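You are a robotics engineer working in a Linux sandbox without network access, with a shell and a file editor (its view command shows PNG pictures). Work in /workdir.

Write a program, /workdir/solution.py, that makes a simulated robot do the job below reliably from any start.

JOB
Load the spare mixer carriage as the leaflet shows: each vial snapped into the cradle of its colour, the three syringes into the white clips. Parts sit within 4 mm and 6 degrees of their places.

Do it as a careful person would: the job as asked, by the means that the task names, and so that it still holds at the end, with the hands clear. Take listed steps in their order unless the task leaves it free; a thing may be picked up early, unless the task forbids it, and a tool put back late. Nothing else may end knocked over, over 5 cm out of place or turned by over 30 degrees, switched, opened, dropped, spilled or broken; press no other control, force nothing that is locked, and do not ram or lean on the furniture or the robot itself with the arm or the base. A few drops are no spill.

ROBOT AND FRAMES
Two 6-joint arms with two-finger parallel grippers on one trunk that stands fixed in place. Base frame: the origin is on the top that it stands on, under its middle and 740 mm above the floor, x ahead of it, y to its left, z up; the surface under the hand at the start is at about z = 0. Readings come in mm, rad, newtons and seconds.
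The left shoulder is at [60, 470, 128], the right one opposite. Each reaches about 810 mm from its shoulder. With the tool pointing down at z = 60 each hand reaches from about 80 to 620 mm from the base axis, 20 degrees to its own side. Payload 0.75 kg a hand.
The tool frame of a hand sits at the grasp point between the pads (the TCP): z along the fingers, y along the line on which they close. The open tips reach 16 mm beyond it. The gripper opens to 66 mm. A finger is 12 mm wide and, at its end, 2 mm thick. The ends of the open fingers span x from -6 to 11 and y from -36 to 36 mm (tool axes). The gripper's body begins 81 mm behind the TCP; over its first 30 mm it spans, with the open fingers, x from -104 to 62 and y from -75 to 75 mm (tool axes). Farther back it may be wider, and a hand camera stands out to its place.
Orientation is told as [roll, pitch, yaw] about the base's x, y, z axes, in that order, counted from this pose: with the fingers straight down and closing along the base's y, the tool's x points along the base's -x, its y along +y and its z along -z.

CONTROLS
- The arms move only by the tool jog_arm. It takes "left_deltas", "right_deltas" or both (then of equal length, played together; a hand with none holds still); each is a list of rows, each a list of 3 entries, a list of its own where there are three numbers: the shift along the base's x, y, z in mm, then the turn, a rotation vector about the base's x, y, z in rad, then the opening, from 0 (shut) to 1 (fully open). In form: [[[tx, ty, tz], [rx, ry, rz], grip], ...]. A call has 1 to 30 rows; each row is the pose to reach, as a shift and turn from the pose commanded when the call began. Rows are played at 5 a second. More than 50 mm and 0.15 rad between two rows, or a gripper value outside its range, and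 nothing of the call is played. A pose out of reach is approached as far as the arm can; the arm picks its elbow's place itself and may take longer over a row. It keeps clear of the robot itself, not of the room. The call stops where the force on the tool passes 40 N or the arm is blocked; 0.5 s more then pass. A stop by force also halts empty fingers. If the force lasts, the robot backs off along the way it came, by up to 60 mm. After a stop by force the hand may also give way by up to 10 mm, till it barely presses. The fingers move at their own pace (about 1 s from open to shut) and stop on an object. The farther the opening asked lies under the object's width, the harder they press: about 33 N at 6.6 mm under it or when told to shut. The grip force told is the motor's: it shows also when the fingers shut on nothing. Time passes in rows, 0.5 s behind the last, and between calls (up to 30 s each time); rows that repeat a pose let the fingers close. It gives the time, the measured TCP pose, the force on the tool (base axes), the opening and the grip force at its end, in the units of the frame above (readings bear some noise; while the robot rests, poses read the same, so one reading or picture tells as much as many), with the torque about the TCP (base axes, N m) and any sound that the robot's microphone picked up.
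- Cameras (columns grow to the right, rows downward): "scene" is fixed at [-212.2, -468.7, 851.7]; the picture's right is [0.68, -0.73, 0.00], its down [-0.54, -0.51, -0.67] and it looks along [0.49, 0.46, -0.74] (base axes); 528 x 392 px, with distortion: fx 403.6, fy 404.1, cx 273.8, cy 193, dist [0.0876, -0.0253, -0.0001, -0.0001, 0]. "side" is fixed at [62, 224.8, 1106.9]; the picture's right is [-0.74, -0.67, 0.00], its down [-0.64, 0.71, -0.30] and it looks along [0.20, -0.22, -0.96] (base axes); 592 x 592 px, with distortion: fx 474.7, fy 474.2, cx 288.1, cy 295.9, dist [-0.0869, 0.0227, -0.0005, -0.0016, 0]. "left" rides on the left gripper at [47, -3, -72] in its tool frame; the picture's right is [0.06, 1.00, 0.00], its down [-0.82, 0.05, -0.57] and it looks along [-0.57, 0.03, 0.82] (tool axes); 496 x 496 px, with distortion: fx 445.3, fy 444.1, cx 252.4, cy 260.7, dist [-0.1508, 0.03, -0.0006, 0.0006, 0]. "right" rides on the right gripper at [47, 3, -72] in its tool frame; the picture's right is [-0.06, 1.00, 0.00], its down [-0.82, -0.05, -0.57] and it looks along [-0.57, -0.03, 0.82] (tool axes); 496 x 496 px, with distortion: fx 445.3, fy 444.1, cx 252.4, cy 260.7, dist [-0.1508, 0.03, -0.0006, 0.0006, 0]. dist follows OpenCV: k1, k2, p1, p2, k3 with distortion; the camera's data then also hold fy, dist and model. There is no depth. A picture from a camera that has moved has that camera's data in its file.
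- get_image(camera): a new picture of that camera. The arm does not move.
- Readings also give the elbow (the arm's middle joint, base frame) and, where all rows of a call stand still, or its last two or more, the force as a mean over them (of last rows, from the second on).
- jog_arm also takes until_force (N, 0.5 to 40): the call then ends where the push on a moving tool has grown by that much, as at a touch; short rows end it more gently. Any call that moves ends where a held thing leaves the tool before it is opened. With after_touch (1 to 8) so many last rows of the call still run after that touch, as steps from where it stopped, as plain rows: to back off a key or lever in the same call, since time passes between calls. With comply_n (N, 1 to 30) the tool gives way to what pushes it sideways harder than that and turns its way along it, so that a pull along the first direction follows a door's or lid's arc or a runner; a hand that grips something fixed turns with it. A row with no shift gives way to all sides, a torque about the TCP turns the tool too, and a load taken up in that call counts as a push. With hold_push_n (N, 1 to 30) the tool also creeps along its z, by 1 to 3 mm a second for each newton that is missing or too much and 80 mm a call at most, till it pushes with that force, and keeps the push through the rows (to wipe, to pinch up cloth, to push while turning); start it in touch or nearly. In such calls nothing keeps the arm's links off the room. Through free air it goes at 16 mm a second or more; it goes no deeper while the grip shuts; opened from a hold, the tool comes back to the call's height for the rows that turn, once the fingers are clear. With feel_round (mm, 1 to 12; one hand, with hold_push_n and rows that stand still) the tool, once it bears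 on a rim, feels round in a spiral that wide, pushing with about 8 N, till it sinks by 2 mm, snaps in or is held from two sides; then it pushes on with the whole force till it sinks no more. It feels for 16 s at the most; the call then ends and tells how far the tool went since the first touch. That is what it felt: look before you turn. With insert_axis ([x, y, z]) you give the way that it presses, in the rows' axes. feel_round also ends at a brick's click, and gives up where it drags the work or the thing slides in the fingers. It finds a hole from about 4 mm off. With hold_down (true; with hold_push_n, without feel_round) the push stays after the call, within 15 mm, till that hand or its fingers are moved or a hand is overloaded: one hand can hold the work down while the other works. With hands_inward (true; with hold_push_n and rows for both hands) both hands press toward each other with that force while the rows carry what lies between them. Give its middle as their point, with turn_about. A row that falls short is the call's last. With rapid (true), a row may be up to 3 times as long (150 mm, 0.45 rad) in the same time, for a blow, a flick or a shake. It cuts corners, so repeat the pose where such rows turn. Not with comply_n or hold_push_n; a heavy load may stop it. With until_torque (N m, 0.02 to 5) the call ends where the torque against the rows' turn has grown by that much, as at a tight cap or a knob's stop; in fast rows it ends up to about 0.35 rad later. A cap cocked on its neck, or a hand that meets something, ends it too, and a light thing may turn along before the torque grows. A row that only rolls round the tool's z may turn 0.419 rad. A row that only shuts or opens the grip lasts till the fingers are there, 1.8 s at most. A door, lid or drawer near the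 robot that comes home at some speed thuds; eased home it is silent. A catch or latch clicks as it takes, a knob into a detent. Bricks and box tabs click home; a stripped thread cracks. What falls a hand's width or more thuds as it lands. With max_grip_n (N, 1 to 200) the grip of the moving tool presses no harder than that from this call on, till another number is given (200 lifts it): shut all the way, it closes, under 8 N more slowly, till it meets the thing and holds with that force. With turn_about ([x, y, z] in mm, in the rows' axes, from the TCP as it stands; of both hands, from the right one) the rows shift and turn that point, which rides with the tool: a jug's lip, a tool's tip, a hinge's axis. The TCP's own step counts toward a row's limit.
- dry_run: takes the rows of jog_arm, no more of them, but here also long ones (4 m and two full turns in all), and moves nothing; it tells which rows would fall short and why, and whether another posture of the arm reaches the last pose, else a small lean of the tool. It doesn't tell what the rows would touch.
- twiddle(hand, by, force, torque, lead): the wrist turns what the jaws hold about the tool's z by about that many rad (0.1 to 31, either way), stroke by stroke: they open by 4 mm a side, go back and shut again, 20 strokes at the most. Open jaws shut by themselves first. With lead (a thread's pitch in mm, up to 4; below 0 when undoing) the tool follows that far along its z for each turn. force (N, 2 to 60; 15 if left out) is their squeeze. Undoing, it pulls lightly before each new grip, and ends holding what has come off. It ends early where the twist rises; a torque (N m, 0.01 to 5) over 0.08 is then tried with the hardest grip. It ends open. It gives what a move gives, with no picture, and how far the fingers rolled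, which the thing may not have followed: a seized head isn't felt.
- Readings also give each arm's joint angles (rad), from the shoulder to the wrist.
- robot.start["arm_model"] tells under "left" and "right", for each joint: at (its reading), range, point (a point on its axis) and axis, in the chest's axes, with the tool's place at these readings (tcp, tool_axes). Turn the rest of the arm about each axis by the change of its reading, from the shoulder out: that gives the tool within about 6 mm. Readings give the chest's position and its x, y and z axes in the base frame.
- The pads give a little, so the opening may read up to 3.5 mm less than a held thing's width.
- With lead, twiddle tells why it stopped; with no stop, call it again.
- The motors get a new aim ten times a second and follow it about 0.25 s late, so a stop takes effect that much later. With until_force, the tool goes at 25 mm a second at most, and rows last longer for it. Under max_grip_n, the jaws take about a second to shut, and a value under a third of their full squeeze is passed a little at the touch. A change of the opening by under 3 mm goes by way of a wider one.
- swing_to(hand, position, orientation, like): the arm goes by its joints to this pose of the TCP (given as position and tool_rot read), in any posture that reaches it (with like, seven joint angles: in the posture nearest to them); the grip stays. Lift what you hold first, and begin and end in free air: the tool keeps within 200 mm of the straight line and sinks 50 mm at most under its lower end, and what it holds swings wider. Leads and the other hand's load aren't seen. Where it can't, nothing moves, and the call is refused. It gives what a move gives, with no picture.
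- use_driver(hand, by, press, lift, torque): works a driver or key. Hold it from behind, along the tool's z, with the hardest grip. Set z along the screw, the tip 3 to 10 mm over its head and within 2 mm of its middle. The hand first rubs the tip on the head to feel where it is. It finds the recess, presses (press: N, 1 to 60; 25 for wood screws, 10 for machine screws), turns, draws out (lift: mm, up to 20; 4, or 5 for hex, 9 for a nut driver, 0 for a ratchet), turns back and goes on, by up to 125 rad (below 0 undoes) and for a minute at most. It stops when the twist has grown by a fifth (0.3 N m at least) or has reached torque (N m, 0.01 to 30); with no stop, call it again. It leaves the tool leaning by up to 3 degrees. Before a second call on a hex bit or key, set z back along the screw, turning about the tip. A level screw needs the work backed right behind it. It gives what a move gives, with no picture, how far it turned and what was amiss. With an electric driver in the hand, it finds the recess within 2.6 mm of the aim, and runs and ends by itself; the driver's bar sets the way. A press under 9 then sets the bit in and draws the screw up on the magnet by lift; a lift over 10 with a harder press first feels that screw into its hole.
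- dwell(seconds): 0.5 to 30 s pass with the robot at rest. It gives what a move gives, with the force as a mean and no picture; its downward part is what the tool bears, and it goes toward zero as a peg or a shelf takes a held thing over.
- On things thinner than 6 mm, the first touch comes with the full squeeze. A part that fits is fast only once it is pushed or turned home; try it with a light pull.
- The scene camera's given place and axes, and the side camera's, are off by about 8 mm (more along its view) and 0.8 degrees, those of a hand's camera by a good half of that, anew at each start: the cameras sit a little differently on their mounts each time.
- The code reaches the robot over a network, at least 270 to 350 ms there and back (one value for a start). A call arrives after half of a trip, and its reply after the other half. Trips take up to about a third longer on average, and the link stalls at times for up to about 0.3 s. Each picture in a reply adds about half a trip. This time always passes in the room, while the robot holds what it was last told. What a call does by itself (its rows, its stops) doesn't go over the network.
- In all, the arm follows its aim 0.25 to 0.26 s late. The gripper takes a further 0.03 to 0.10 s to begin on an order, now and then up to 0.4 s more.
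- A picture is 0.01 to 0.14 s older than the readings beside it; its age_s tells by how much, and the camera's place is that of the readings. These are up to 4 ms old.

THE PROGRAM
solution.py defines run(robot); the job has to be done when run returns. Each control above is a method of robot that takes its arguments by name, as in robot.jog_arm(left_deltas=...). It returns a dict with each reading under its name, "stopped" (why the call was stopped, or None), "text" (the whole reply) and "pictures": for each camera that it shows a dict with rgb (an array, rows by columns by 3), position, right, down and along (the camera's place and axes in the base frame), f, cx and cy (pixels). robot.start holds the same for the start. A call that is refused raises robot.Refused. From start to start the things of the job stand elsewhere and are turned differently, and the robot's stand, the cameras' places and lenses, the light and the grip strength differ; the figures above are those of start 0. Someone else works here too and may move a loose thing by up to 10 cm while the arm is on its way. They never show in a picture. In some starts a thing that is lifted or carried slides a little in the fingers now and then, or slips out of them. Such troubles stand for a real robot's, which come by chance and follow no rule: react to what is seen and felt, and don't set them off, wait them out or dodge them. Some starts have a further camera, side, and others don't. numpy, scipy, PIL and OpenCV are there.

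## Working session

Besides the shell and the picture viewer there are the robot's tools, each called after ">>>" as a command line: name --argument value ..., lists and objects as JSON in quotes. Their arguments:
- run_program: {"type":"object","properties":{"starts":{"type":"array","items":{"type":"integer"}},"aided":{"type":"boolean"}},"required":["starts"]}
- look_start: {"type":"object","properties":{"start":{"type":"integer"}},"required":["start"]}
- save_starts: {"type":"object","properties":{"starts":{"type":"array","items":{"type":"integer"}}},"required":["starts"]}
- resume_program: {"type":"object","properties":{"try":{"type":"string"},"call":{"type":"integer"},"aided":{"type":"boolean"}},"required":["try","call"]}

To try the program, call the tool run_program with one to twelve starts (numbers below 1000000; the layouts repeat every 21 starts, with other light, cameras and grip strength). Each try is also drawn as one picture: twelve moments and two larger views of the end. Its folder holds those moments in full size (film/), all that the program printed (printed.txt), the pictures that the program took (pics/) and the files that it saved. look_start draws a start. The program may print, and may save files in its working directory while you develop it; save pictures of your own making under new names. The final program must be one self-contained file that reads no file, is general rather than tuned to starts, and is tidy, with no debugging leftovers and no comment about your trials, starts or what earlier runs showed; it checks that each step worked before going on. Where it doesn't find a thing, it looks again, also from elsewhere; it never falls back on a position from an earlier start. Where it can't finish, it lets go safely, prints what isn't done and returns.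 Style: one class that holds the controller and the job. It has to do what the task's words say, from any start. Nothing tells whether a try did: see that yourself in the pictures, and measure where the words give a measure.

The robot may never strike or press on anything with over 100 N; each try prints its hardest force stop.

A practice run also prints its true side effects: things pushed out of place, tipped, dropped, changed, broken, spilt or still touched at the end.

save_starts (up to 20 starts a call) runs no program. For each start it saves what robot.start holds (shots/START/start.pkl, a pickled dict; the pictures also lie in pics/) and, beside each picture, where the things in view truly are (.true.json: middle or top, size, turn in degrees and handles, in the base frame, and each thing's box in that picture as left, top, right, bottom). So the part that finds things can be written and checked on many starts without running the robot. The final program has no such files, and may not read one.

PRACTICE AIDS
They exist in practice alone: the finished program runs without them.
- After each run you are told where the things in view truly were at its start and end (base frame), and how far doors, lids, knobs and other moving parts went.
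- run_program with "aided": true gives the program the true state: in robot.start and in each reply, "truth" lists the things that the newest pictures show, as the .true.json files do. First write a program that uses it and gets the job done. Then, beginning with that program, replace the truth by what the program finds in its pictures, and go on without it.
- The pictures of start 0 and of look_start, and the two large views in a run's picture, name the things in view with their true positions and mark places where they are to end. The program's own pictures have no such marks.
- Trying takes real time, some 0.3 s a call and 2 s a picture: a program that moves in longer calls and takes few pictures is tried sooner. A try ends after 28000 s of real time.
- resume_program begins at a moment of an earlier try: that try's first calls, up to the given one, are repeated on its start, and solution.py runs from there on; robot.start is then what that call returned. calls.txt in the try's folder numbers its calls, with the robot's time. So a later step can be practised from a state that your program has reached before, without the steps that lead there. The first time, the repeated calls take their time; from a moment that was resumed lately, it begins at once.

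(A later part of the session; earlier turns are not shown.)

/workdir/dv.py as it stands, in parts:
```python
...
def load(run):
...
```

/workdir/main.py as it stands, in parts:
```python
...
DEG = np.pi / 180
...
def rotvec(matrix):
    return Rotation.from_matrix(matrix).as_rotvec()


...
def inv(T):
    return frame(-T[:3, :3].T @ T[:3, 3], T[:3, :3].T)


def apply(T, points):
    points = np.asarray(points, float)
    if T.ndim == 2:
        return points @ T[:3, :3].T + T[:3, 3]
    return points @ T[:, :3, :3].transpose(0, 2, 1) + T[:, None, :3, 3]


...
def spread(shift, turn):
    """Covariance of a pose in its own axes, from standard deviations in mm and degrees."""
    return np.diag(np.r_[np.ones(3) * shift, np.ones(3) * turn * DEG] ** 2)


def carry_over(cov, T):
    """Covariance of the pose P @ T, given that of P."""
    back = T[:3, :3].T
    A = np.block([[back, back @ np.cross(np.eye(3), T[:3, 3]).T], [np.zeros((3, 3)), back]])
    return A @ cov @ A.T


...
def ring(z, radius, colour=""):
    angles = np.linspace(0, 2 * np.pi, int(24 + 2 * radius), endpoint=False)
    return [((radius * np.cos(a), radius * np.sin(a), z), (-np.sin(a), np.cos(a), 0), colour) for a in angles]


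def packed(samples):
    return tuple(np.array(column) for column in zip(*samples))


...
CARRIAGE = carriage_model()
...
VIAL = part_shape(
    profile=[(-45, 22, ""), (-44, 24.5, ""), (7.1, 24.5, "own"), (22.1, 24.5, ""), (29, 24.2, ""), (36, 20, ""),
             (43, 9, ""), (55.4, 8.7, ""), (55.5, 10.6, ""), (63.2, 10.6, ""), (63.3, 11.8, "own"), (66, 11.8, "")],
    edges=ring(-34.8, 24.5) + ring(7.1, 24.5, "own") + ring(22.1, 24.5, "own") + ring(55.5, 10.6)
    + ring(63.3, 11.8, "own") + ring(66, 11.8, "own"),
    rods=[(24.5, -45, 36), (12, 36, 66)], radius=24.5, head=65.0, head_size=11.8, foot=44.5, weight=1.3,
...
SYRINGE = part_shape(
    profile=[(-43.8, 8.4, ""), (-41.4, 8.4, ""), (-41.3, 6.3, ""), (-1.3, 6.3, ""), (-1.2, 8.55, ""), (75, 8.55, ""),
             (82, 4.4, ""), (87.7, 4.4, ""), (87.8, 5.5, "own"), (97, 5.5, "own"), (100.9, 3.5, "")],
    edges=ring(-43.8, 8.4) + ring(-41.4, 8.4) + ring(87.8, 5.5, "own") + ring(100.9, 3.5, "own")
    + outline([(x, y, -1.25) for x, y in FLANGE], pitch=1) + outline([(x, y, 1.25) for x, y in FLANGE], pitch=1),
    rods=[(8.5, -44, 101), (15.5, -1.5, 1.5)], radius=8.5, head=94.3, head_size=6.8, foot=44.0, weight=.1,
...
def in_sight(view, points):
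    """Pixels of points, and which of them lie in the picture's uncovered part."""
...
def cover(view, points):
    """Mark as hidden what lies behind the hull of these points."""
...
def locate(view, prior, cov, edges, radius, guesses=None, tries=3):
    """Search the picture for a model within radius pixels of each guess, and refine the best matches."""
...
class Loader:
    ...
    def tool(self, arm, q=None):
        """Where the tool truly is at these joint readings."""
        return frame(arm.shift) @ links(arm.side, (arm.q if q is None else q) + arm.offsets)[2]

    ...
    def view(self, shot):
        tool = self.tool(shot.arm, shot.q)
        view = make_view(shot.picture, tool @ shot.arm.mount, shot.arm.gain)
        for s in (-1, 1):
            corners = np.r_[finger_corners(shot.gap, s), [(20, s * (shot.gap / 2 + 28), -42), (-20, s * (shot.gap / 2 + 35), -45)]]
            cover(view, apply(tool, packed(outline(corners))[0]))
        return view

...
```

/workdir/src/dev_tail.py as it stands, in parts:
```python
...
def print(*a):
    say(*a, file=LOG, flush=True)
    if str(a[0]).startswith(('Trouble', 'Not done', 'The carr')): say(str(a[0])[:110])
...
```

```bash
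cd /workdir; cat > zc.py <<'E'
# carriage fits in all shots of a run (parts masked) -> cache
import sys
from dv import *
for run in sys.argv[1:]:
    l,S,d=load(run); out=[]
    for s in S:
        if s.gap<20: pass
        v=l.view(s)
        if in_sight(v,apply(l.carriage,CARRIAGE.edges[0]))[1].sum()<150: continue
        for c,P in s.parts:
            if s.held and c==s.held and (c!='purple' or P is None or abs(P[2,3]-70.7)>3): P=l.tool(s.arm,s.q)@s.hold
            if P is not None:
                for r,a,b in (SYRINGE if c=='purple' else VIAL).rods: cover(v,apply(P,packed(ring(a,r)+ring(b,r))[0]))
        held=inv(l.tool(s.arm,s.q))@l.carriage
        f=locate(v,l.carriage,carry_over(spread(3,1),held),carriage_edges,30)
        if f and f.share>.25 and f.support>60: out.append(dict(id=s.id,arm=s.arm.name,q=s.q,T=v.into@f.pose,info=f.info,held=s.held,share=f.share,support=f.support,call=s.call))
    pickle.dump(out,open(f'runs/{run}/car.pkl','wb')); print(run,len(out))
E
export OMP_NUM_THREADS=1; python3 zc.py 011_start1 011_start2 011_start4 & python3 zc.py 011_start3 011_start5 011_start6; wait
cat > zc2.py <<'E'
from dv import *
import sys
l,S,d=load(sys.argv[1])
for o in pickle.load(open(f'runs/{sys.argv[1]}/car.pkl','rb')):
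    a=l.arms[o['arm']=='right']; tool=l.tool(a,o['q']); true=l.carriage@inv(o['T'])@inv(a.mount)
    if tool[2,3]<160: print(o['id'],a.name[0],o['held'],'%.2f %d'%(o['share'],o['support']),apply(inv(l.carriage),tool[:3,3]).round(),(true-tool)[:3,3].round(1),(rotvec(true[:3,:3]@tool[:3,:3].T)/DEG).round(1))
E
python3 zc2.py 011_start4 | tr -s ' '
```

```text
011_start1 53
011_start2 55
011_start4 43
011_start3 58
011_start5 52
011_start6 40
21 r None 0.60 341 [-104. -328. 154.] [ 0.4 0. -0.1] [-0.1 -0.1 0.1]
22 r None 0.58 630 [ -57. -412. 155.] [-0.8 0.8 0.5] [-0.2 -0.3 0. ]
23 r None 0.55 266 [ 2. -342. 150.] [-0.2 -0.3 0.3] [ 0. 0. -0.1]
26 l None 0.64 761 [-58. 14. 147.] [-0.4 -0.7 0. ] [ 0. -0.3 0. ]
33 l None 0.47 124 [109. 212. 100.] [-1.2 -1. 3.4] [ 0.4 -0.4 0.1]
38 l None 0.60 100 [-33. 1. 126.] [0.1 0.1 0.2] [0.2 0.1 0.1]
39 l None 0.58 310 [ 3. -137. 153.] [-0.2 -0.8 1.2] [ 0.1 -0.2 0.1]
42 r None 0.56 231 [ 70. -246. 139.] [-0.3 1.9 1.8] [-0.2 -0.2 0.1]
47 r None 0.58 116 [-31. -78. 129.] [-0.1 -0.9 0.3] [ 0. -0.3 -0.2]
55 l red 0.51 62 [ -33. -153. 130.] [-0.8 -0.1 -0.2] [ 0.1 -0. 0.1]
58 l None 0.51 104 [ -32. -154. 129.] [-0.1 0.1 0.1] [0.1 0. 0.1]
74 r None 0.62 123 [ -33. -230. 128.] [ 0.4 -0.6 0. ] [ 0.3 0.2 -0.1]
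83 r None 0.57 89 [ -34. -298. 133.] [-1.3 0.2 -0.2] [-0.6 -0.1 0.3]
97 r purple 0.59 63 [ -35. -347. 128.] [-0.9 -0.1 0.7] [ 0.1 -0.3 -0.1]
100 r None 0.57 90 [ -36. -348. 134.] [-1. -0.3 0.3] [ 0.1 -0.2 -0. ]
111 r None 0.56 73 [ -34. -229. 130.] [ 0.7 -0.7 -0.1] [0.2 0.4 0. ]
112 r None 0.55 84 [ -30. -154. 129.] [-0.4 -0.4 -0.1] [-0. -0.7 -0.1]
113 r None 0.57 69 [-32. -76. 131.] [ 0.6 -1.4 0.7] [ 0.7 0.1 -0.2]
```

```bash
cd /workdir; for k in 1 2 4 6; do echo $k; grep -E "resight.*vial.*SEAT" runs/011_start$k/log.txt | tr -s ' ' | sed 's/resight//;s/ vial True//' | cut -c1-130; done; grep -B14 "at call 168" runs/011_start2/log.txt | tr -s ' '| grep -v "^ shot" | cut -c1-110; grep -B16 "at call 131" runs/011_start3/log.txt | tr -s ' '| grep -v "^ shot" | cut -c1-110
```

```text
1
  green sh 0.54 pt 0.69 su 169 moved [-0.2 -0.6 -0.2 0.1 -0.9 -0. ] SEAT [-0.4 -0.4 -1. -0. -0.4 -0.1] 1.2
  yellow sh 0.53 pt 0.66 su 166 moved [ 0.5 -0.1 0.4 0. 1.6 -0. ] SEAT [-0.2 -0.4 -2.2 -0.2 -0.1 0. ] 2.2
  red sh 0.53 pt 0.67 su 167 moved [ 0.8 0.5 -0.6 0.2 1.1 0. ] SEAT [-0. 0.3 -0.4 0.4 -0.4 0. ] 0.5
  blue sh 0.53 pt 0.72 su 167 moved [ 1.1 -0.8 -0.5 -0.3 1.1 0. ] SEAT [-0.3 0.5 -2.1 0.4 -0.2 0.2] 2.2
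  blue sh 0.53 pt 0.71 su 166 moved [-0. 0.4 0.1 0.1 -0. -0. ] SEAT [-0.3 0.9 -2. 0.4 -0.3 0.2] 2.2
  red sh 0.56 pt 0.74 su 174 moved [ 0.3 -0.3 0.5 -0.1 -0. 0. ] SEAT [ 0.3 0. 0. 0.3 -0.5 0. ] 0.4
  yellow sh 0.54 pt 0.69 su 171 moved [ 0.6 0.8 -0.3 0.2 0. -0. ] SEAT [ 0.4 0.5 -2.5 -0.1 -0.1 0. ] 2.5
  green sh 0.52 pt 0.69 su 163 moved [ 3.3 0.4 0.3 -0.1 0.2 0. ] SEAT [ 3. 0. -0.7 -0.1 -0.2 -0.1] 3.0
  green sh 0.48 pt 0.61 su 161 moved [-2.6 1.1 0.2 -0.8 -0.5 0. ] SEAT [ 0.3 1.1 -0.6 -0.8 -0.7 -0.1] 1.3
  blue sh 0.53 pt 0.71 su 168 moved [-0. -0.5 -0. 0. -0.1 0. ] SEAT [-0.3 0.4 -2. 0.4 -0.3 0.2] 2.1
  red sh 0.55 pt 0.73 su 171 moved [ 0.2 0.1 0.1 0. -0. -0. ] SEAT [ 0.5 0.1 0.1 0.3 -0.5 0. ] 0.5
  yellow sh 0.54 pt 0.70 su 170 moved [ 0.2 0. 0.1 -0. -0.1 0. ] SEAT [ 0.5 0.5 -2.3 -0.1 -0.3 0. ] 2.5
  green sh 0.52 pt 0.71 su 161 moved [ 0.1 -0.4 -1.3 0.9 0.4 -0. ] SEAT [ 0.4 0.6 -1.9 0.1 -0.3 -0.1] 2.0
2
  green sh 0.57 pt 0.74 su 178 moved [ 0.8 -0.3 0.6 -0. 1.6 0. ] SEAT [-0.7 -0.6 -1.7 0. -0.3 -0.1] 1.9
  yellow sh 0.58 pt 0.72 su 180 moved [-0.4 -0.7 0.9 0. 0.5 0. ] SEAT [-0.8 -0.3 -1.9 0.2 -0.1 0.7] 2.1
  red sh 0.56 pt 0.72 su 174 moved [ 1. 0.3 0.4 -0.3 1.1 0. ] SEAT [-0.4 0.1 -1.9 -0.3 -0.3 -0. ] 1.9
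  blue sh 0.57 pt 0.70 su 179 moved [ 0.2 -0.4 0.5 0.2 -0.4 0. ] SEAT [-0. 0.2 2.4 -0.1 -0.6 0.1] 2.4
  blue sh 0.56 pt 0.69 su 178 moved [-0.1 0.2 0.1 0.1 -0.1 -0. ] SEAT [-0.1 0.4 2.6 -0.1 -0.6 0.1] 2.6
  red sh 0.55 pt 0.72 su 175 moved [ 0.7 0.8 0.4 0.1 -0.4 0. ] SEAT [ 0.3 0.9 -1.5 -0.2 -0.8 -0. ] 1.8
  yellow sh 0.53 pt 0.68 su 168 moved [ 0.8 0.5 0. -0.1 -0.5 0. ] SEAT [-0. 0.2 -1.9 0.1 -0.6 0.7] 1.9
  green sh 0.55 pt 0.73 su 173 moved [-0. 0.3 0.6 0.2 1.1 0. ] SEAT [-0.7 -0.3 -1.1 0.3 0.7 -0.1] 1.3
4
  green sh 0.55 pt 0.73 su 172 moved [-0.1 0.5 -0.4 -0.1 -0. -0. ] SEAT [ 0.8 0.7 -0.8 -0.1 0.1 0.2] 1.3
  yellow sh 0.57 pt 0.70 su 179 moved [-0. 0.4 -1. -0.7 0.1 0. ] SEAT [-0.1 -0.9 0.6 0.4 -0.4 -0.1] 1.1
  red sh 0.55 pt 0.73 su 171 moved [ 2.4 -0.2 0.4 0.2 1.6 0. ] SEAT [-0.5 0.4 1.1 0.3 -0.4 -0.1] 1.2
  blue sh 0.56 pt 0.73 su 175 moved [ 0.5 -0.2 0.2 0.1 1.3 -0. ] SEAT [ 0. -0.1 0.8 -0. -0.6 0.5] 0.8
  blue sh 0.56 pt 0.72 su 177 moved [-0.1 0. 0. 0. -0.2 -0. ] SEAT [-0.1 -0. 0.8 -0. -0.8 0.5] 0.8
  red sh 0.58 pt 0.74 su 182 moved [ 0.3 -0.8 0.6 -0.2 -0.3 -0. ] SEAT [-0.2 -0.4 1.7 0.1 -0.6 -0.1] 1.7
  yellow sh 0.56 pt 0.70 su 177 moved [-0. 0.4 0.1 0.1 0. -0. ] SEAT [-0.2 -0.6 0.7 0.4 -0.4 -0.1] 0.9
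  green sh 0.53 pt 0.72 su 166 moved [ 0.7 -0.2 0.5 -0.1 -0.4 -0. ] SEAT [ 1.5 0.5 -0.3 -0.2 -0.4 0.2] 1.6
6
  green sh 0.49 pt 0.67 su 156 moved [ 0.1 0. 0.3 -0.4 -0.5 0. ] SEAT [-0.3 0.1 -0.6 0. -0.5 0. ] 0.7
  yellow sh 0.49 pt 0.69 su 153 moved [-0.7 0. 1.5 0. -0.5 0. ] SEAT [-0.6 0.3 -1.6 0. -0.2 0. ] 1.8
  red sh 0.45 pt 0.56 su 140 moved [ 0.8 -0.3 0.1 -0.5 -0.3 -0. ] SEAT [ 1.8 0.1 -0.5 -0.6 0.1 -0.1] 1.8
  blue sh 0.46 pt 0.65 su 144 moved [ 1.1 0.7 -0.6 -0. -2.8 -0. ] SEAT [-0.7 0.4 0.8 -0. -0.3 -0.4] 1.1
  blue sh 0.51 pt 0.67 su 160 moved [ 0.4 -0.1 -0. 0. -0.3 -0. ] SEAT [-0.3 0.4 0.7 -0. -0.6 -0.4] 0.9
  red sh 0.57 pt 0.79 su 176 moved [-2.1 0.4 -1.2 0.5 -0.4 -0. ] SEAT [-0.3 0.5 -1.7 -0.2 -0.3 -0.1] 1.8
  yellow sh 0.48 pt 0.67 su 151 moved [-0.1 -0.1 -0.2 -0. -0. -0. ] SEAT [-0.6 0.2 -1.8 -0. -0.2 0. ] 1.9
  green sh 0.49 pt 0.66 su 154 moved [ 0.2 0.1 0.4 0.1 0. -0. ] SEAT [-0.1 0.2 -0.2 0.1 -0.5 0. ] 0.3
 155 left to [328. 184. 67.] err [1.7 0.7 6. ] F [-2.3, 3.8, 5.2] gap 44.8 t 332.6
 press (0, 0, -8) [1.6 0.7 6. ]
 158 left to [330. 184. 67.] err [-0.7 0.7 6. ] F [-7.0, 6.9, 7.5] gap 45.1 t 337.8
 FORCE 159 [-12.2, 10.5, 10.9]
 press (6, 0, -1.5) [-0.7 0.6 6.1]
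 hold True sh 0.58 pt 0.74 su 90 [-0. -0.1 -0.1 0.1 0.2 0. ] seat 6.2
 162 left to [328. 184. 67.] err [1.9 0.7 5.9] F [-5.0, 4.4, 8.7] gap 45.1 t 343.5
 press (0, 0, -8) [1.8 0.7 6. ]
 165 left to [330. 184. 67.] err [-0.5 0.7 6. ] F [-3.1, 4.3, 5.3] gap 45.1 t 348.7
 FORCE 166 [-11.9, 11.2, 10.9]
 press (6, 0, -1.5) [-0.5 0.7 6.1]
 hold True sh 0.59 pt 0.77 su 93 [ 0. -0. 0. 0. -0.1 -0. ] seat 6.1
 at call 168 shot 54 [array([330., 185., 73.])]
 115 left to [380. 81. 73.] err [1. 0.1 5.2] F [-1.3, 2.4, 4.3] gap 47.9 t 314.1
 press (0, 0, -8) [1. 0.1 5.3]
 118 left to [382. 81. 73.] err [-1.3 -0.6 5.1] F [-2.8, 2.8, 2.7] gap 47.9 t 319.4
 press (6, 0, -1.5) [-0.8 -0.9 5.2]
 hold True sh 0.54 pt 0.53 su 70 [-1.3 0.1 -0.5 -0.1 -2.2 0. ] seat 6.5
 122 left to [379. 81. 72.] err [ 1.4 -0.7 6.1] F [-0.6, -1.8, 4.8] gap 47.8 t 325.6
 press (0, 0, -8) [ 1.4 -0.8 6.1]
 125 left to [382. 81. 72.] err [-1. -0.8 6.2] F [-2.1, 3.3, 1.6] gap 47.8 t 331.0
 press (6, 0, -1.5) [-0.4 -1.5 6. ]
 hold True sh 0.52 pt 0.50 su 70 [-0.1 -0.1 -0. 0.2 -2. 0. ] seat 6.3
 129 left to [381. 80. 122.] err [-0.6 0.9 -2.5] F [-0.8, 1.5, -2.8] gap 47.8 t 337.4
 130 left to [379. 81. 122.] err [-0.7 -0.8 -2.3] F [0.6, -0.4, -2.4] gap 47.8 t 338.8
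 hold True sh 0.47 pt 0.47 su 63 [ 0.2 -0.2 0.1 0.2 -0.3 0. ] seat 47.6
 at call 131 shot 51 [array([379., 80., 119.])]
```

```bash
cd /workdir && ls && wc -l src/*.py && cat mk.sh
```

```text
ba2.py
ba5.py
base.py
camlib.py
dv.py
ed.py
emb.py
ev.sh
fake.py
fits0.pkl
fits1.pkl
keep_008.py
leaf.pkl
lm.py
log.pkl
main.py
mk.sh
mont.py
old
pics
runs
shots
sm.py
so.py
solution.py
src
src_008
start0
survey0.pkl
t2.py
tr.py
v
vis.py
z1.py
z2.py
z3.py
z4.py
z5.py
z6.py
zc.py
zc2.py
zl.py
zp.py
   197 src/a_geo.py
   162 src/b_models.py
   184 src/c_vision.py
   173 src/d_find.py
    80 src/dev_tail.py
   389 src/e_class.py
   383 src/f_job.py
    30 src/t_dith.py
     5 src/t_job.py
    26 src/t_leaf.py
     7 src/t_survey.py
  1636 total
#!/bin/bash
cd /workdir
cat src/[a-g]_*.py > main.py
if [ -n "$1" ]; then cat main.py src/dev_tail.py src/$1 > solution.py; fi
python3 -c "import main"
```

```bash
cd /workdir && cat src/a_geo.py src/b_models.py
```

```text
"""Load the mixer carriage: each vial into the cradle of its colour, then the three syringes into the clips.

Lengths are in mm and angles in rad. Poses are 4 x 4 frames, in the base frame unless named otherwise.
"""
from functools import partial
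from itertools import combinations, product
from types import SimpleNamespace as Bag

import cv2
import numpy as np
from scipy.optimize import least_squares
from scipy.spatial.transform import Rotation

DEG = np.pi / 180
X, Y, Z = 0, 1, 2


# ---------------------------------------------------------------- frames

def rot(vector):
    return cv2.Rodrigues(np.array(vector, float))[0]


def rotvec(matrix):
    return Rotation.from_matrix(matrix).as_rotvec()


def frame(origin=(0, 0, 0), axes=np.eye(3)):
    origin = np.asarray(origin, float)
    T = np.zeros(origin.shape[:-1] + (4, 4)) + np.eye(4)
    T[..., :3, :3], T[..., :3, 3] = axes, origin
    return T


def spin(axis, angle):
    """Turn about a coordinate axis; an array of angles gives an array of frames."""
    T = np.zeros(np.shape(angle) + (4, 4)) + np.eye(4)
    i, j = (axis + 1) % 3, (axis + 2) % 3
    T[..., i, i] = T[..., j, j] = np.cos(angle)
    T[..., j, i], T[..., i, j] = np.sin(angle), -np.sin(angle)
    return T


def inv(T):
    return frame(-T[:3, :3].T @ T[:3, 3], T[:3, :3].T)


def apply(T, points):
    points = np.asarray(points, float)
    if T.ndim == 2:
        return points @ T[:3, :3].T + T[:3, 3]
    return points @ T[:, :3, :3].transpose(0, 2, 1) + T[:, None, :3, 3]


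def step(vector):
    return frame(vector[:3], rot(vector[3:]))


def unstep(T):
    return np.r_[T[:3, 3], rotvec(T[:3, :3])]


def raised(T, height):
    return frame((0, 0, height)) @ T


def length(vector):
    return np.linalg.norm(vector, axis=-1)


def unit(vector):
    vector = np.asarray(vector, float)
    return vector / (length(vector)[..., None] + 1e-12)


def apart(A, B):
    """How far two poses differ: their distance, with each degree between them counted as a millimetre."""
    return length(unstep(inv(A) @ B) / (1, 1, 1, DEG, DEG, DEG))


def along(origin, axis):
    """Frame with its z on the axis and its x as far downward as that allows."""
    z = unit(axis)
    y = unit(np.cross(z, (0, 0, -1) if abs(z[2]) < .99 else (1, 0, 0)))
    return frame(origin, np.c_[np.cross(y, z), y, z])


def spread(shift, turn):
    """Covariance of a pose in its own axes, from standard deviations in mm and degrees."""
    return np.diag(np.r_[np.ones(3) * shift, np.ones(3) * turn * DEG] ** 2)


def carry_over(cov, T):
    """Covariance of the pose P @ T, given that of P."""
    back = T[:3, :3].T
    A = np.block([[back, back @ np.cross(np.eye(3), T[:3, 3]).T], [np.zeros((3, 3)), back]])
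    return A @ cov @ A.T


# ---------------------------------------------------------------- arms

JOINT_LOW = np.array([-3.0, -1.76, .3, -3.0, .25, -3.02])
JOINT_HIGH = np.array([3.0, 1.18, 3.05, 3.0, 2.16, 3.02])
FRICTION = np.array([.33, .5, .55, .2, .2, .35]) * DEG
SOFTNESS = np.array([.13, .14, .125, .3, .3, .3]) * DEG       # give per N m
FULL_GAP = 66.0
PAD_X = 3.5                                                   # middle of the pads along the tool's x

# Balls (x, y, z, radius) that cover a finger (y counted from its pad), the hand and the links.
FINGER_BALLS = np.array([(x, y, z, r) for xs, y, z, r in (
    ((1, 7), 1, 12.6, 2), ((-1, 8), 3.5, 5, 3.5), ((-3, 8), 6.5, -5, 5.5), ((-5, 9), 10, -17, 7.5),
    ((-9, 11), 13.5, -32, 10), ((-13, 16), 16, -48, 12), ((-8, 10), 16, -62, 12)) for x in xs], float)
HAND_BALLS = np.array([(x, y, -84, 17) for x in (-8, 10) for y in (-60, -36, -12, 12, 36, 60)] + [
    (52, 0, -79, 13), (32, 0, -84, 8), (-84, 0, -112, 32), (-45, 0, -120, 22),
    (0, 0, -115, 36), (0, 0, -155, 38), (0, 0, -200, 45)], float)
FOREARM_BALLS = np.array([(0, 0, z, r) for z, r in ((0, 55), (60, 38), (110, 36), (160, 38), (205, 40), (250, 42))], float)
UPPER_ARM_BALLS = np.array([(0, 0, z, r) for z, r in ((0, 65), (70, 45), (130, 36), (180, 36), (230, 40), (290, 55))], float)


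def links(side, q):
    """Frames of the upper arm, the forearm and the tool; side is -1 for the left arm and 1 for the right."""
    upper = frame((60, -470 * side, 128)) @ spin(Z, side * q[..., 0]) @ spin(Y, q[..., 1])
    fore = upper @ frame((59.55, 0, 300)) @ spin(Y, q[..., 2])
    wrist = fore @ frame((0, 0, 300)) @ spin(Z, side * q[..., 3]) @ spin(Y, q[..., 4]) @ spin(Z, side * q[..., 5])
    return upper, fore, wrist @ frame((0, 0, 199.8))


def solve_joints(side, tool):
    """Joint angles for tool poses, elbow up and wrist bent forward; NaN where out of reach."""
    wrist = tool[..., :3, 3] - 199.8 * tool[..., :3, 2] - (60, -470 * side, 128)
    heading, far, upper = np.arctan2(wrist[..., 1], wrist[..., 0]), length(wrist), np.hypot(59.55, 300)
    lean = np.arctan2(length(wrist[..., :2]), wrist[..., 2])
    with np.errstate(invalid="ignore"):
        shoulder = lean - np.arccos((upper ** 2 + far ** 2 - 300 ** 2) / (2 * upper * far)) - np.arctan2(59.55, 300)
        fore = lean + np.arccos((300 ** 2 + far ** 2 - upper ** 2) / (600 * far))
    M = spin(Y, -fore) @ spin(Z, -heading) @ tool
    return np.stack([side * heading, shoulder, fore - shoulder, side * np.arctan2(M[..., 1, 2], M[..., 0, 2]),
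                     np.arccos(np.clip(M[..., 2, 2], -1, 1)), side * np.arctan2(M[..., 2, 1], -M[..., 2, 0])], -1)


def load_torques(side, q, force, gravity=9.81):
    """Joint torques (N m) from a force (N) at the TCP and from the arm's own masses."""
    def energy(q):
        upper, fore, tool = links(side, q)
        masses = .8 * upper @ (40, 0, 204, 1) + 1.2 * fore @ (0, 0, 165, 1) + .75 * tool @ (-10, 0, -120, 1)
        return (gravity * masses[..., 2] - tool[..., :3, 3] @ force) / 1000
    return (energy(q)[..., None] - energy(q[..., None, :] + 1e-4 * np.eye(6))) / 1e-4


def nominal_mount(side):
    """The hand camera in the tool frame, as drawn."""
    return frame((47.43, 2.8 * side, -71.6)) @ spin(Z, 3.44 * DEG * side) @ spin(Y, -35.08 * DEG) @ spin(Z, 90 * DEG)


def hand_balls(gap):
    finger = FINGER_BALLS + (0, gap / 2, 0, 0)
    return np.r_[finger, finger * (1, -1, 1, 1), HAND_BALLS]


def placed(T, balls):
    centres = apply(T, balls[:, :3])
    return np.concatenate([centres, np.broadcast_to(balls[:, 3:], centres.shape[:-1] + (1,))], -1)


def ball_gap(a, b):
    """Least distance between two sets of balls, for each posture."""
    apart = (a[..., :3] ** 2).sum(-1)[:, :, None] + (b[..., :3] ** 2).sum(-1)[:, None]
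    apart = np.sqrt(np.maximum(apart - 2 * a[..., :3] @ b[..., :3].transpose(0, 2, 1), 0))
    return (apart - a[:, :, None, 3] - b[:, None, :, 3]).min((1, 2))


# ---------------------------------------------------------------- solids

def block(T, low, high):
    low, high = np.array(low, float), np.array(high, float)
    return Bag(into=inv(T @ frame((low + high) / 2)), half=(high - low) / 2)


def rod(T, radius, start, end):
    return Bag(into=inv(T @ frame((0, 0, (start + end) / 2))), half=np.array([radius, (end - start) / 2]))


def distance_to(solid, points):
    """Signed distance of points from a block or a rod."""
    x, y, z = np.abs(solid.into[:3, :3] @ points.reshape(-1, 3).T + solid.into[:3, 3:])
    over = np.array([np.hypot(x, y), z] if len(solid.half) == 2 else [x, y, z]) - solid.half[:, None]
    return (np.sqrt((np.maximum(over, 0) ** 2).sum(0)) + np.minimum(over.max(0), 0)).reshape(points.shape[:-1])


TABLE = block(frame(), (-2000, -2000, -500), (2000, 2000, 0))
LOOSE_LAYER = block(frame(), (-2000, -2000, -500), (2000, 2000, 100))
UNSEEN = block(frame(), (200, -2000, -500), (2000, 2000, 230))
ROBOT_BODY = [rod(frame(), 57, -50, 60), rod(along((0, 0, 0), (-159, 0, 555)), 42, 0, 760),
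              rod(frame((60, 470, 0)), 118, -50, 25), rod(frame((60, -470, 0)), 118, -50, 25),
              rod(frame((60, 470, 0)), 88, -50, 90), rod(frame((60, -470, 0)), 88, -50, 90)]


# ---------------------------------------------------------------- what the things look like

COLOURS = ("green", "yellow", "red", "blue")                  # in the leaflet's order
CRADLE_Y = {colour: -77.0 * i for i, colour in enumerate(COLOURS)}
CLIP_Y = (-297.0, -347.0, -397.0)
LEAFLET_LEAN = 27 * DEG
TAG = (-88.4, 50.6)                                           # x and z of the flat colour tags


def outline(points, colour="", closed=True, pitch=2.0):
    """Edge samples (point, direction, colour) along a polygon."""
    points, samples = np.array(points, float), []
    for a, b in zip(points, np.roll(points, -1, 0) if closed else points[1:]):
        span = length(b - a)
        n = max(1, int(span / (pitch if span < 80 else 5)))
        samples += [(a + (b - a) * (i + 1) / (n + 1), (b - a) / span, colour) for i in range(n)]
    return samples


def strand(points, colour="", pitch=2.0):
    return outline(points, colour, False, pitch)


def flat(x0, x1, y0, y1, z, colour=""):
    return outline([(x0, y0, z), (x1, y0, z), (x1, y1, z), (x0, y1, z)], colour)


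def ring(z, radius, colour=""):
    angles = np.linspace(0, 2 * np.pi, int(24 + 2 * radius), endpoint=False)
    return [((radius * np.cos(a), radius * np.sin(a), z), (-np.sin(a), np.cos(a), 0), colour) for a in angles]


def packed(samples):
    return tuple(np.array(column) for column in zip(*samples))


def carriage_model():
    """The carriage. Its origin is on the table under the middle of the green cradle's wire clips."""
    edges = strand([(20.3, -268, 50), (20.3, -422.6, 50), (-95.7, -422.6, 50), (-95.7, 51.2, 50), (20.3, 51.2, 50)])
    walls = [(15.6, -266, 50, 20.4, 35, 79), (-80, -267, 50, -77.2, 36, 61.4)]
    walls += [(-80, y0, 50, -77.2, y1, 83) for y0, y1 in ((13, 36), (-64, -13), (-141, -90), (-218, -167), (-267, -244))]
    wires, spots = [], []
    for colour, y in CRADLE_Y.items():
        edges += flat(-95.6, -81.2, y - 22, y + 22, 50.6, colour) + flat(15.6, 20.4, y - 21.9, y + 21.9, 79.9, colour)
        spots += [((x, y + d, z), colour) for x, z in ((-91, 50), (-86, 50), (18, 79)) for d in (-16, -6, 6, 16)]
        for x in (15.6, 20.4):
            edges += strand([(x, y - 21.9, 79.9), (x, y - 21.9, 57.9), (x, y + 21.9, 57.9), (x, y + 21.9, 79.9)], colour)
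        for x in (-80.1, -77.2):
            edges += strand([(x, y - 12.7, 77), (x, y - 12.7, 61.5), (x, y + 12.7, 61.5), (x, y + 12.7, 77)])
            edges += strand([(x, y + 17, 83.5), (x, y + 32, 83.5)]) + strand([(x, y - 17, 83.5), (x, y - 32, 83.5)])
        for s in (-1, 1):
            foot, ridge, back = y + s * 12.1, y + s * 20.45, y + s * 23.1
            edges += outline([(-54.2, foot, 49.8), (-14.1, foot, 49.8), (-14.1, ridge, 58.1), (-54.2, ridge, 58.1)])
            edges += strand([(-54.2, back, 57.6), (-14.1, back, 57.6)])
            wires.append((-10, y + s * 26 - 5, 50, 10, y + s * 26 + 5, 102))
    for y in CLIP_Y:
        edges += flat(-70.15, -56, y - 6, y + 6, 62.4)
        walls.append((-70, y - 6, 50, -56, y + 6, 62))
        for s in (-1, 1):
            knee, lip = y + s * 7, y + s * 14.4
            edges += outline([(-69.2, knee, 76.8), (-69.2, lip, 83.9), (-56.9, lip, 83.9), (-56.9, knee, 76.8)])
            walls.append((-69, y + s * 10 - 2, 50, -57, y + s * 10 + 2, 77))
            wires.append((-69, y + s * 11 - 4, 50, -57, y + s * 11 + 4, 84))
        for x0, x1 in ((-10.7, -5.55), (1.0, 6.15)):
            walls.append((x0, y - 15, 50, x1, y + 15, 62))
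            for s in (-1, 1):
                inner, outer = y + s * 11.5, y + s * 15
                walls.append((x0, y + s * 12.2 - 2.8, 50, x1, y + s * 12.2 + 2.8, 73.5))
                edges += strand([(x0, outer, 73.8), (x1, outer, 73.8)])
                for x in (x0, x1):
                    edges += strand([(x, inner, 73.8), (x, outer, 73.8), (x, outer, 57)])
            for x in (x0, x1):
                edges += strand([(x, y - 8.9, 62.5), (x, y + 8.9, 62.5)])
    return Bag(edges=packed(edges), walls=np.array(walls, float), spots=packed(spots),
               boxes=[(-100, -424, -50, 22, 53, 51)] + walls + wires,
               hull=[(-100, -424, -50, 22, 53, 51), (-81, -413, -50, 21, 37, 84), (-10, -262, -50, 10, 31, 102)])


def part_shape(profile, edges, rods, **figures):
    """A turned part with its z towards the coloured head; profile rows are (z, radius, colour from there on)."""
    sides = [(z0 + (z1 - z0) * t, r0 + (r1 - r0) * t, (r1 - r0) / (z1 - z0), colour)
             for (z0, r0, colour), (z1, r1, _) in zip(profile, profile[1:]) if z1 - z0 > 1
             for t in np.linspace(0, 1, max(3, int((z1 - z0) / 1.5) + 2))[1:-1]]
    balls = [(0, 0, z, r * 1.08) for r, a, b in rods
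             for z in np.linspace(min(a + .6 * r, (a + b) / 2), max(b - .6 * r, (a + b) / 2), int((b - a) / (r + 3)) + 1)]
    return Bag(profile=np.array([row[:2] for row in profile], float).T, sides=packed(sides), edges=packed(edges),
               rods=rods, balls=np.array(balls), **figures)


def grasp(z, lean, depth=0.0, roll=0.0, cost=0.0):
    """The tool in a part's frame: pads at z, wrist leaning towards the head, the axis depth beyond the TCP."""
    pose = frame((0, 0, z)) @ spin(Z, roll * DEG) @ spin(Y, (90 + lean) * DEG) @ frame((-PAD_X, 0, -depth))
    return Bag(pose=pose, cost=cost, z=z, lean=lean, roll=roll)


CARRIAGE = carriage_model()

# The vial's origin is 45 mm above its bottom.
VIAL = part_shape(
    profile=[(-45, 22, ""), (-44, 24.5, ""), (7.1, 24.5, "own"), (22.1, 24.5, ""), (29, 24.2, ""), (36, 20, ""),
             (43, 9, ""), (55.4, 8.7, ""), (55.5, 10.6, ""), (63.2, 10.6, ""), (63.3, 11.8, "own"), (66, 11.8, "")],
    edges=ring(-34.8, 24.5) + ring(7.1, 24.5, "own") + ring(22.1, 24.5, "own") + ring(55.5, 10.6)
    + ring(63.3, 11.8, "own") + ring(66, 11.8, "own"),
    rods=[(24.5, -45, 36), (12, 36, 66)], radius=24.5, head=65.0, head_size=11.8, foot=44.5, weight=1.3,
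    mark=14.6, mark_size=15.0, mark_bulge=19.0, roll_freedom=.003,
    grasps=[grasp(0, 28), grasp(0, 35, cost=1), grasp(4, 20, cost=3), grasp(-3, 45, 3, cost=6)],
    rough_grasps=[grasp(24, 90), grasp(18, 70), grasp(12, 55)] + [grasp(59, lean, 4, cost=6) for lean in (0, 25, 45, 65, 90)]
    + [grasp(z, lean, 7, cost=3) for z in (-22, -5, 15) for lean in (-25, 0, 25)],
    openings=(66.0, 60.0, 55.0), release=58.0, hover=35.0, short=2.5)

# The syringe's origin is the middle of its flange, whose wings lie along y.
FLANGE = [(-8.3, -9.2), (-8.3, 9.2), (-4.4, 15.4), (4.4, 15.4), (8.3, 9.2), (8.3, -9.2), (4.4, -15.4), (-4.4, -15.4)]
SYRINGE = part_shape(
    profile=[(-43.8, 8.4, ""), (-41.4, 8.4, ""), (-41.3, 6.3, ""), (-1.3, 6.3, ""), (-1.2, 8.55, ""), (75, 8.55, ""),
             (82, 4.4, ""), (87.7, 4.4, ""), (87.8, 5.5, "own"), (97, 5.5, "own"), (100.9, 3.5, "")],
    edges=ring(-43.8, 8.4) + ring(-41.4, 8.4) + ring(87.8, 5.5, "own") + ring(100.9, 3.5, "own")
    + outline([(x, y, -1.25) for x, y in FLANGE], pitch=1) + outline([(x, y, 1.25) for x, y in FLANGE], pitch=1),
    rods=[(8.5, -44, 101), (15.5, -1.5, 1.5)], radius=8.5, head=94.3, head_size=6.8, foot=44.0, weight=.1,
    mark=94.3, mark_size=6.8, mark_bulge=0.0, roll_freedom=1.0,
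    grasps=[grasp(28, lean, 8.5 + lean / 20 + abs(roll) / 7, roll, lean / 8 + abs(roll)) for lean in (0, 15, 28) for roll in (0, -10, 10)],
    rough_grasps=[grasp(z, lean, 9 + abs(lean) / 18 + abs(roll) / 7, roll, abs(lean) / 10 + abs(roll) / 2 + abs(z - 40) / 12)
                  for z in (-25, 45, 66, 94) for lean in (-25, 0, 20, 35) for roll in (0, -14, 14)],
    openings=(40.0, 28.0), release=30.0, hover=17.0, short=0.0)


def behind_walls(eye, points, walls):
    sight = eye - points
    sight = np.where(np.abs(sight) < 1e-6, 1e-6, sight)[:, None]
    a, b = (walls[:, :3] + .3 - points[:, None]) / sight, (walls[:, 3:] - .3 - points[:, None]) / sight
    return (np.maximum(np.minimum(a, b).max(2), 0) < np.minimum(np.maximum(a, b).min(2), 1)).any(1)


def carriage_edges(eye):
    """The carriage's edges that show from the eye, which is given in the carriage's frame."""
    keep = ~behind_walls(eye, CARRIAGE.edges[0], CARRIAGE.walls)
    return tuple(column[keep] for column in CARRIAGE.edges)


def part_edges(shape, colour, eye):
    """A part's contour and rims that show from the eye, which is given in the part's frame."""
    z, radius, slope, names = shape.sides
    cosine = (radius + slope * (eye[2] - z)) / (length(eye[:2]) + 1e-6)
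    groups = [shape.edges]
    for s in (-1, 1):
        angle = np.arctan2(eye[1], eye[0]) + s * np.arccos(np.clip(cosine, -1, 1))
        out, real = np.c_[np.cos(angle), np.sin(angle)], np.abs(cosine) < .95
        groups.append((np.c_[out * radius[:, None], z][real], unit(np.c_[out * slope[:, None], z * 0 + 1])[real], names[real]))
    points, tangents, names = (np.concatenate(column) for column in zip(*groups))
    sight = points[:, None] + unit(eye - points)[:, None] * np.geomspace(.7, 70, 16)[:, None]
    keep = (length(sight[..., :2]) > np.interp(sight[..., 2], *shape.profile, 0, 0) - .3).all(1)
    return points[keep], tangents[keep], np.where(names == "own", colour, "")[keep]


def finger_corners(gap, s):
    corners = np.array([(-20.7, 5.62, -40), (-.69, 0, 14.5), (9.06, 0, 14.6), (9.03, 1.88, 14.8), (15.9, 17.53, -20)])
    return (corners + (0, gap / 2, 0)) * (1, s, 1)


def finger_edges(gap):
    return packed(strand(finger_corners(gap, 1), pitch=1) + strand(finger_corners(gap, -1), pitch=1))
```

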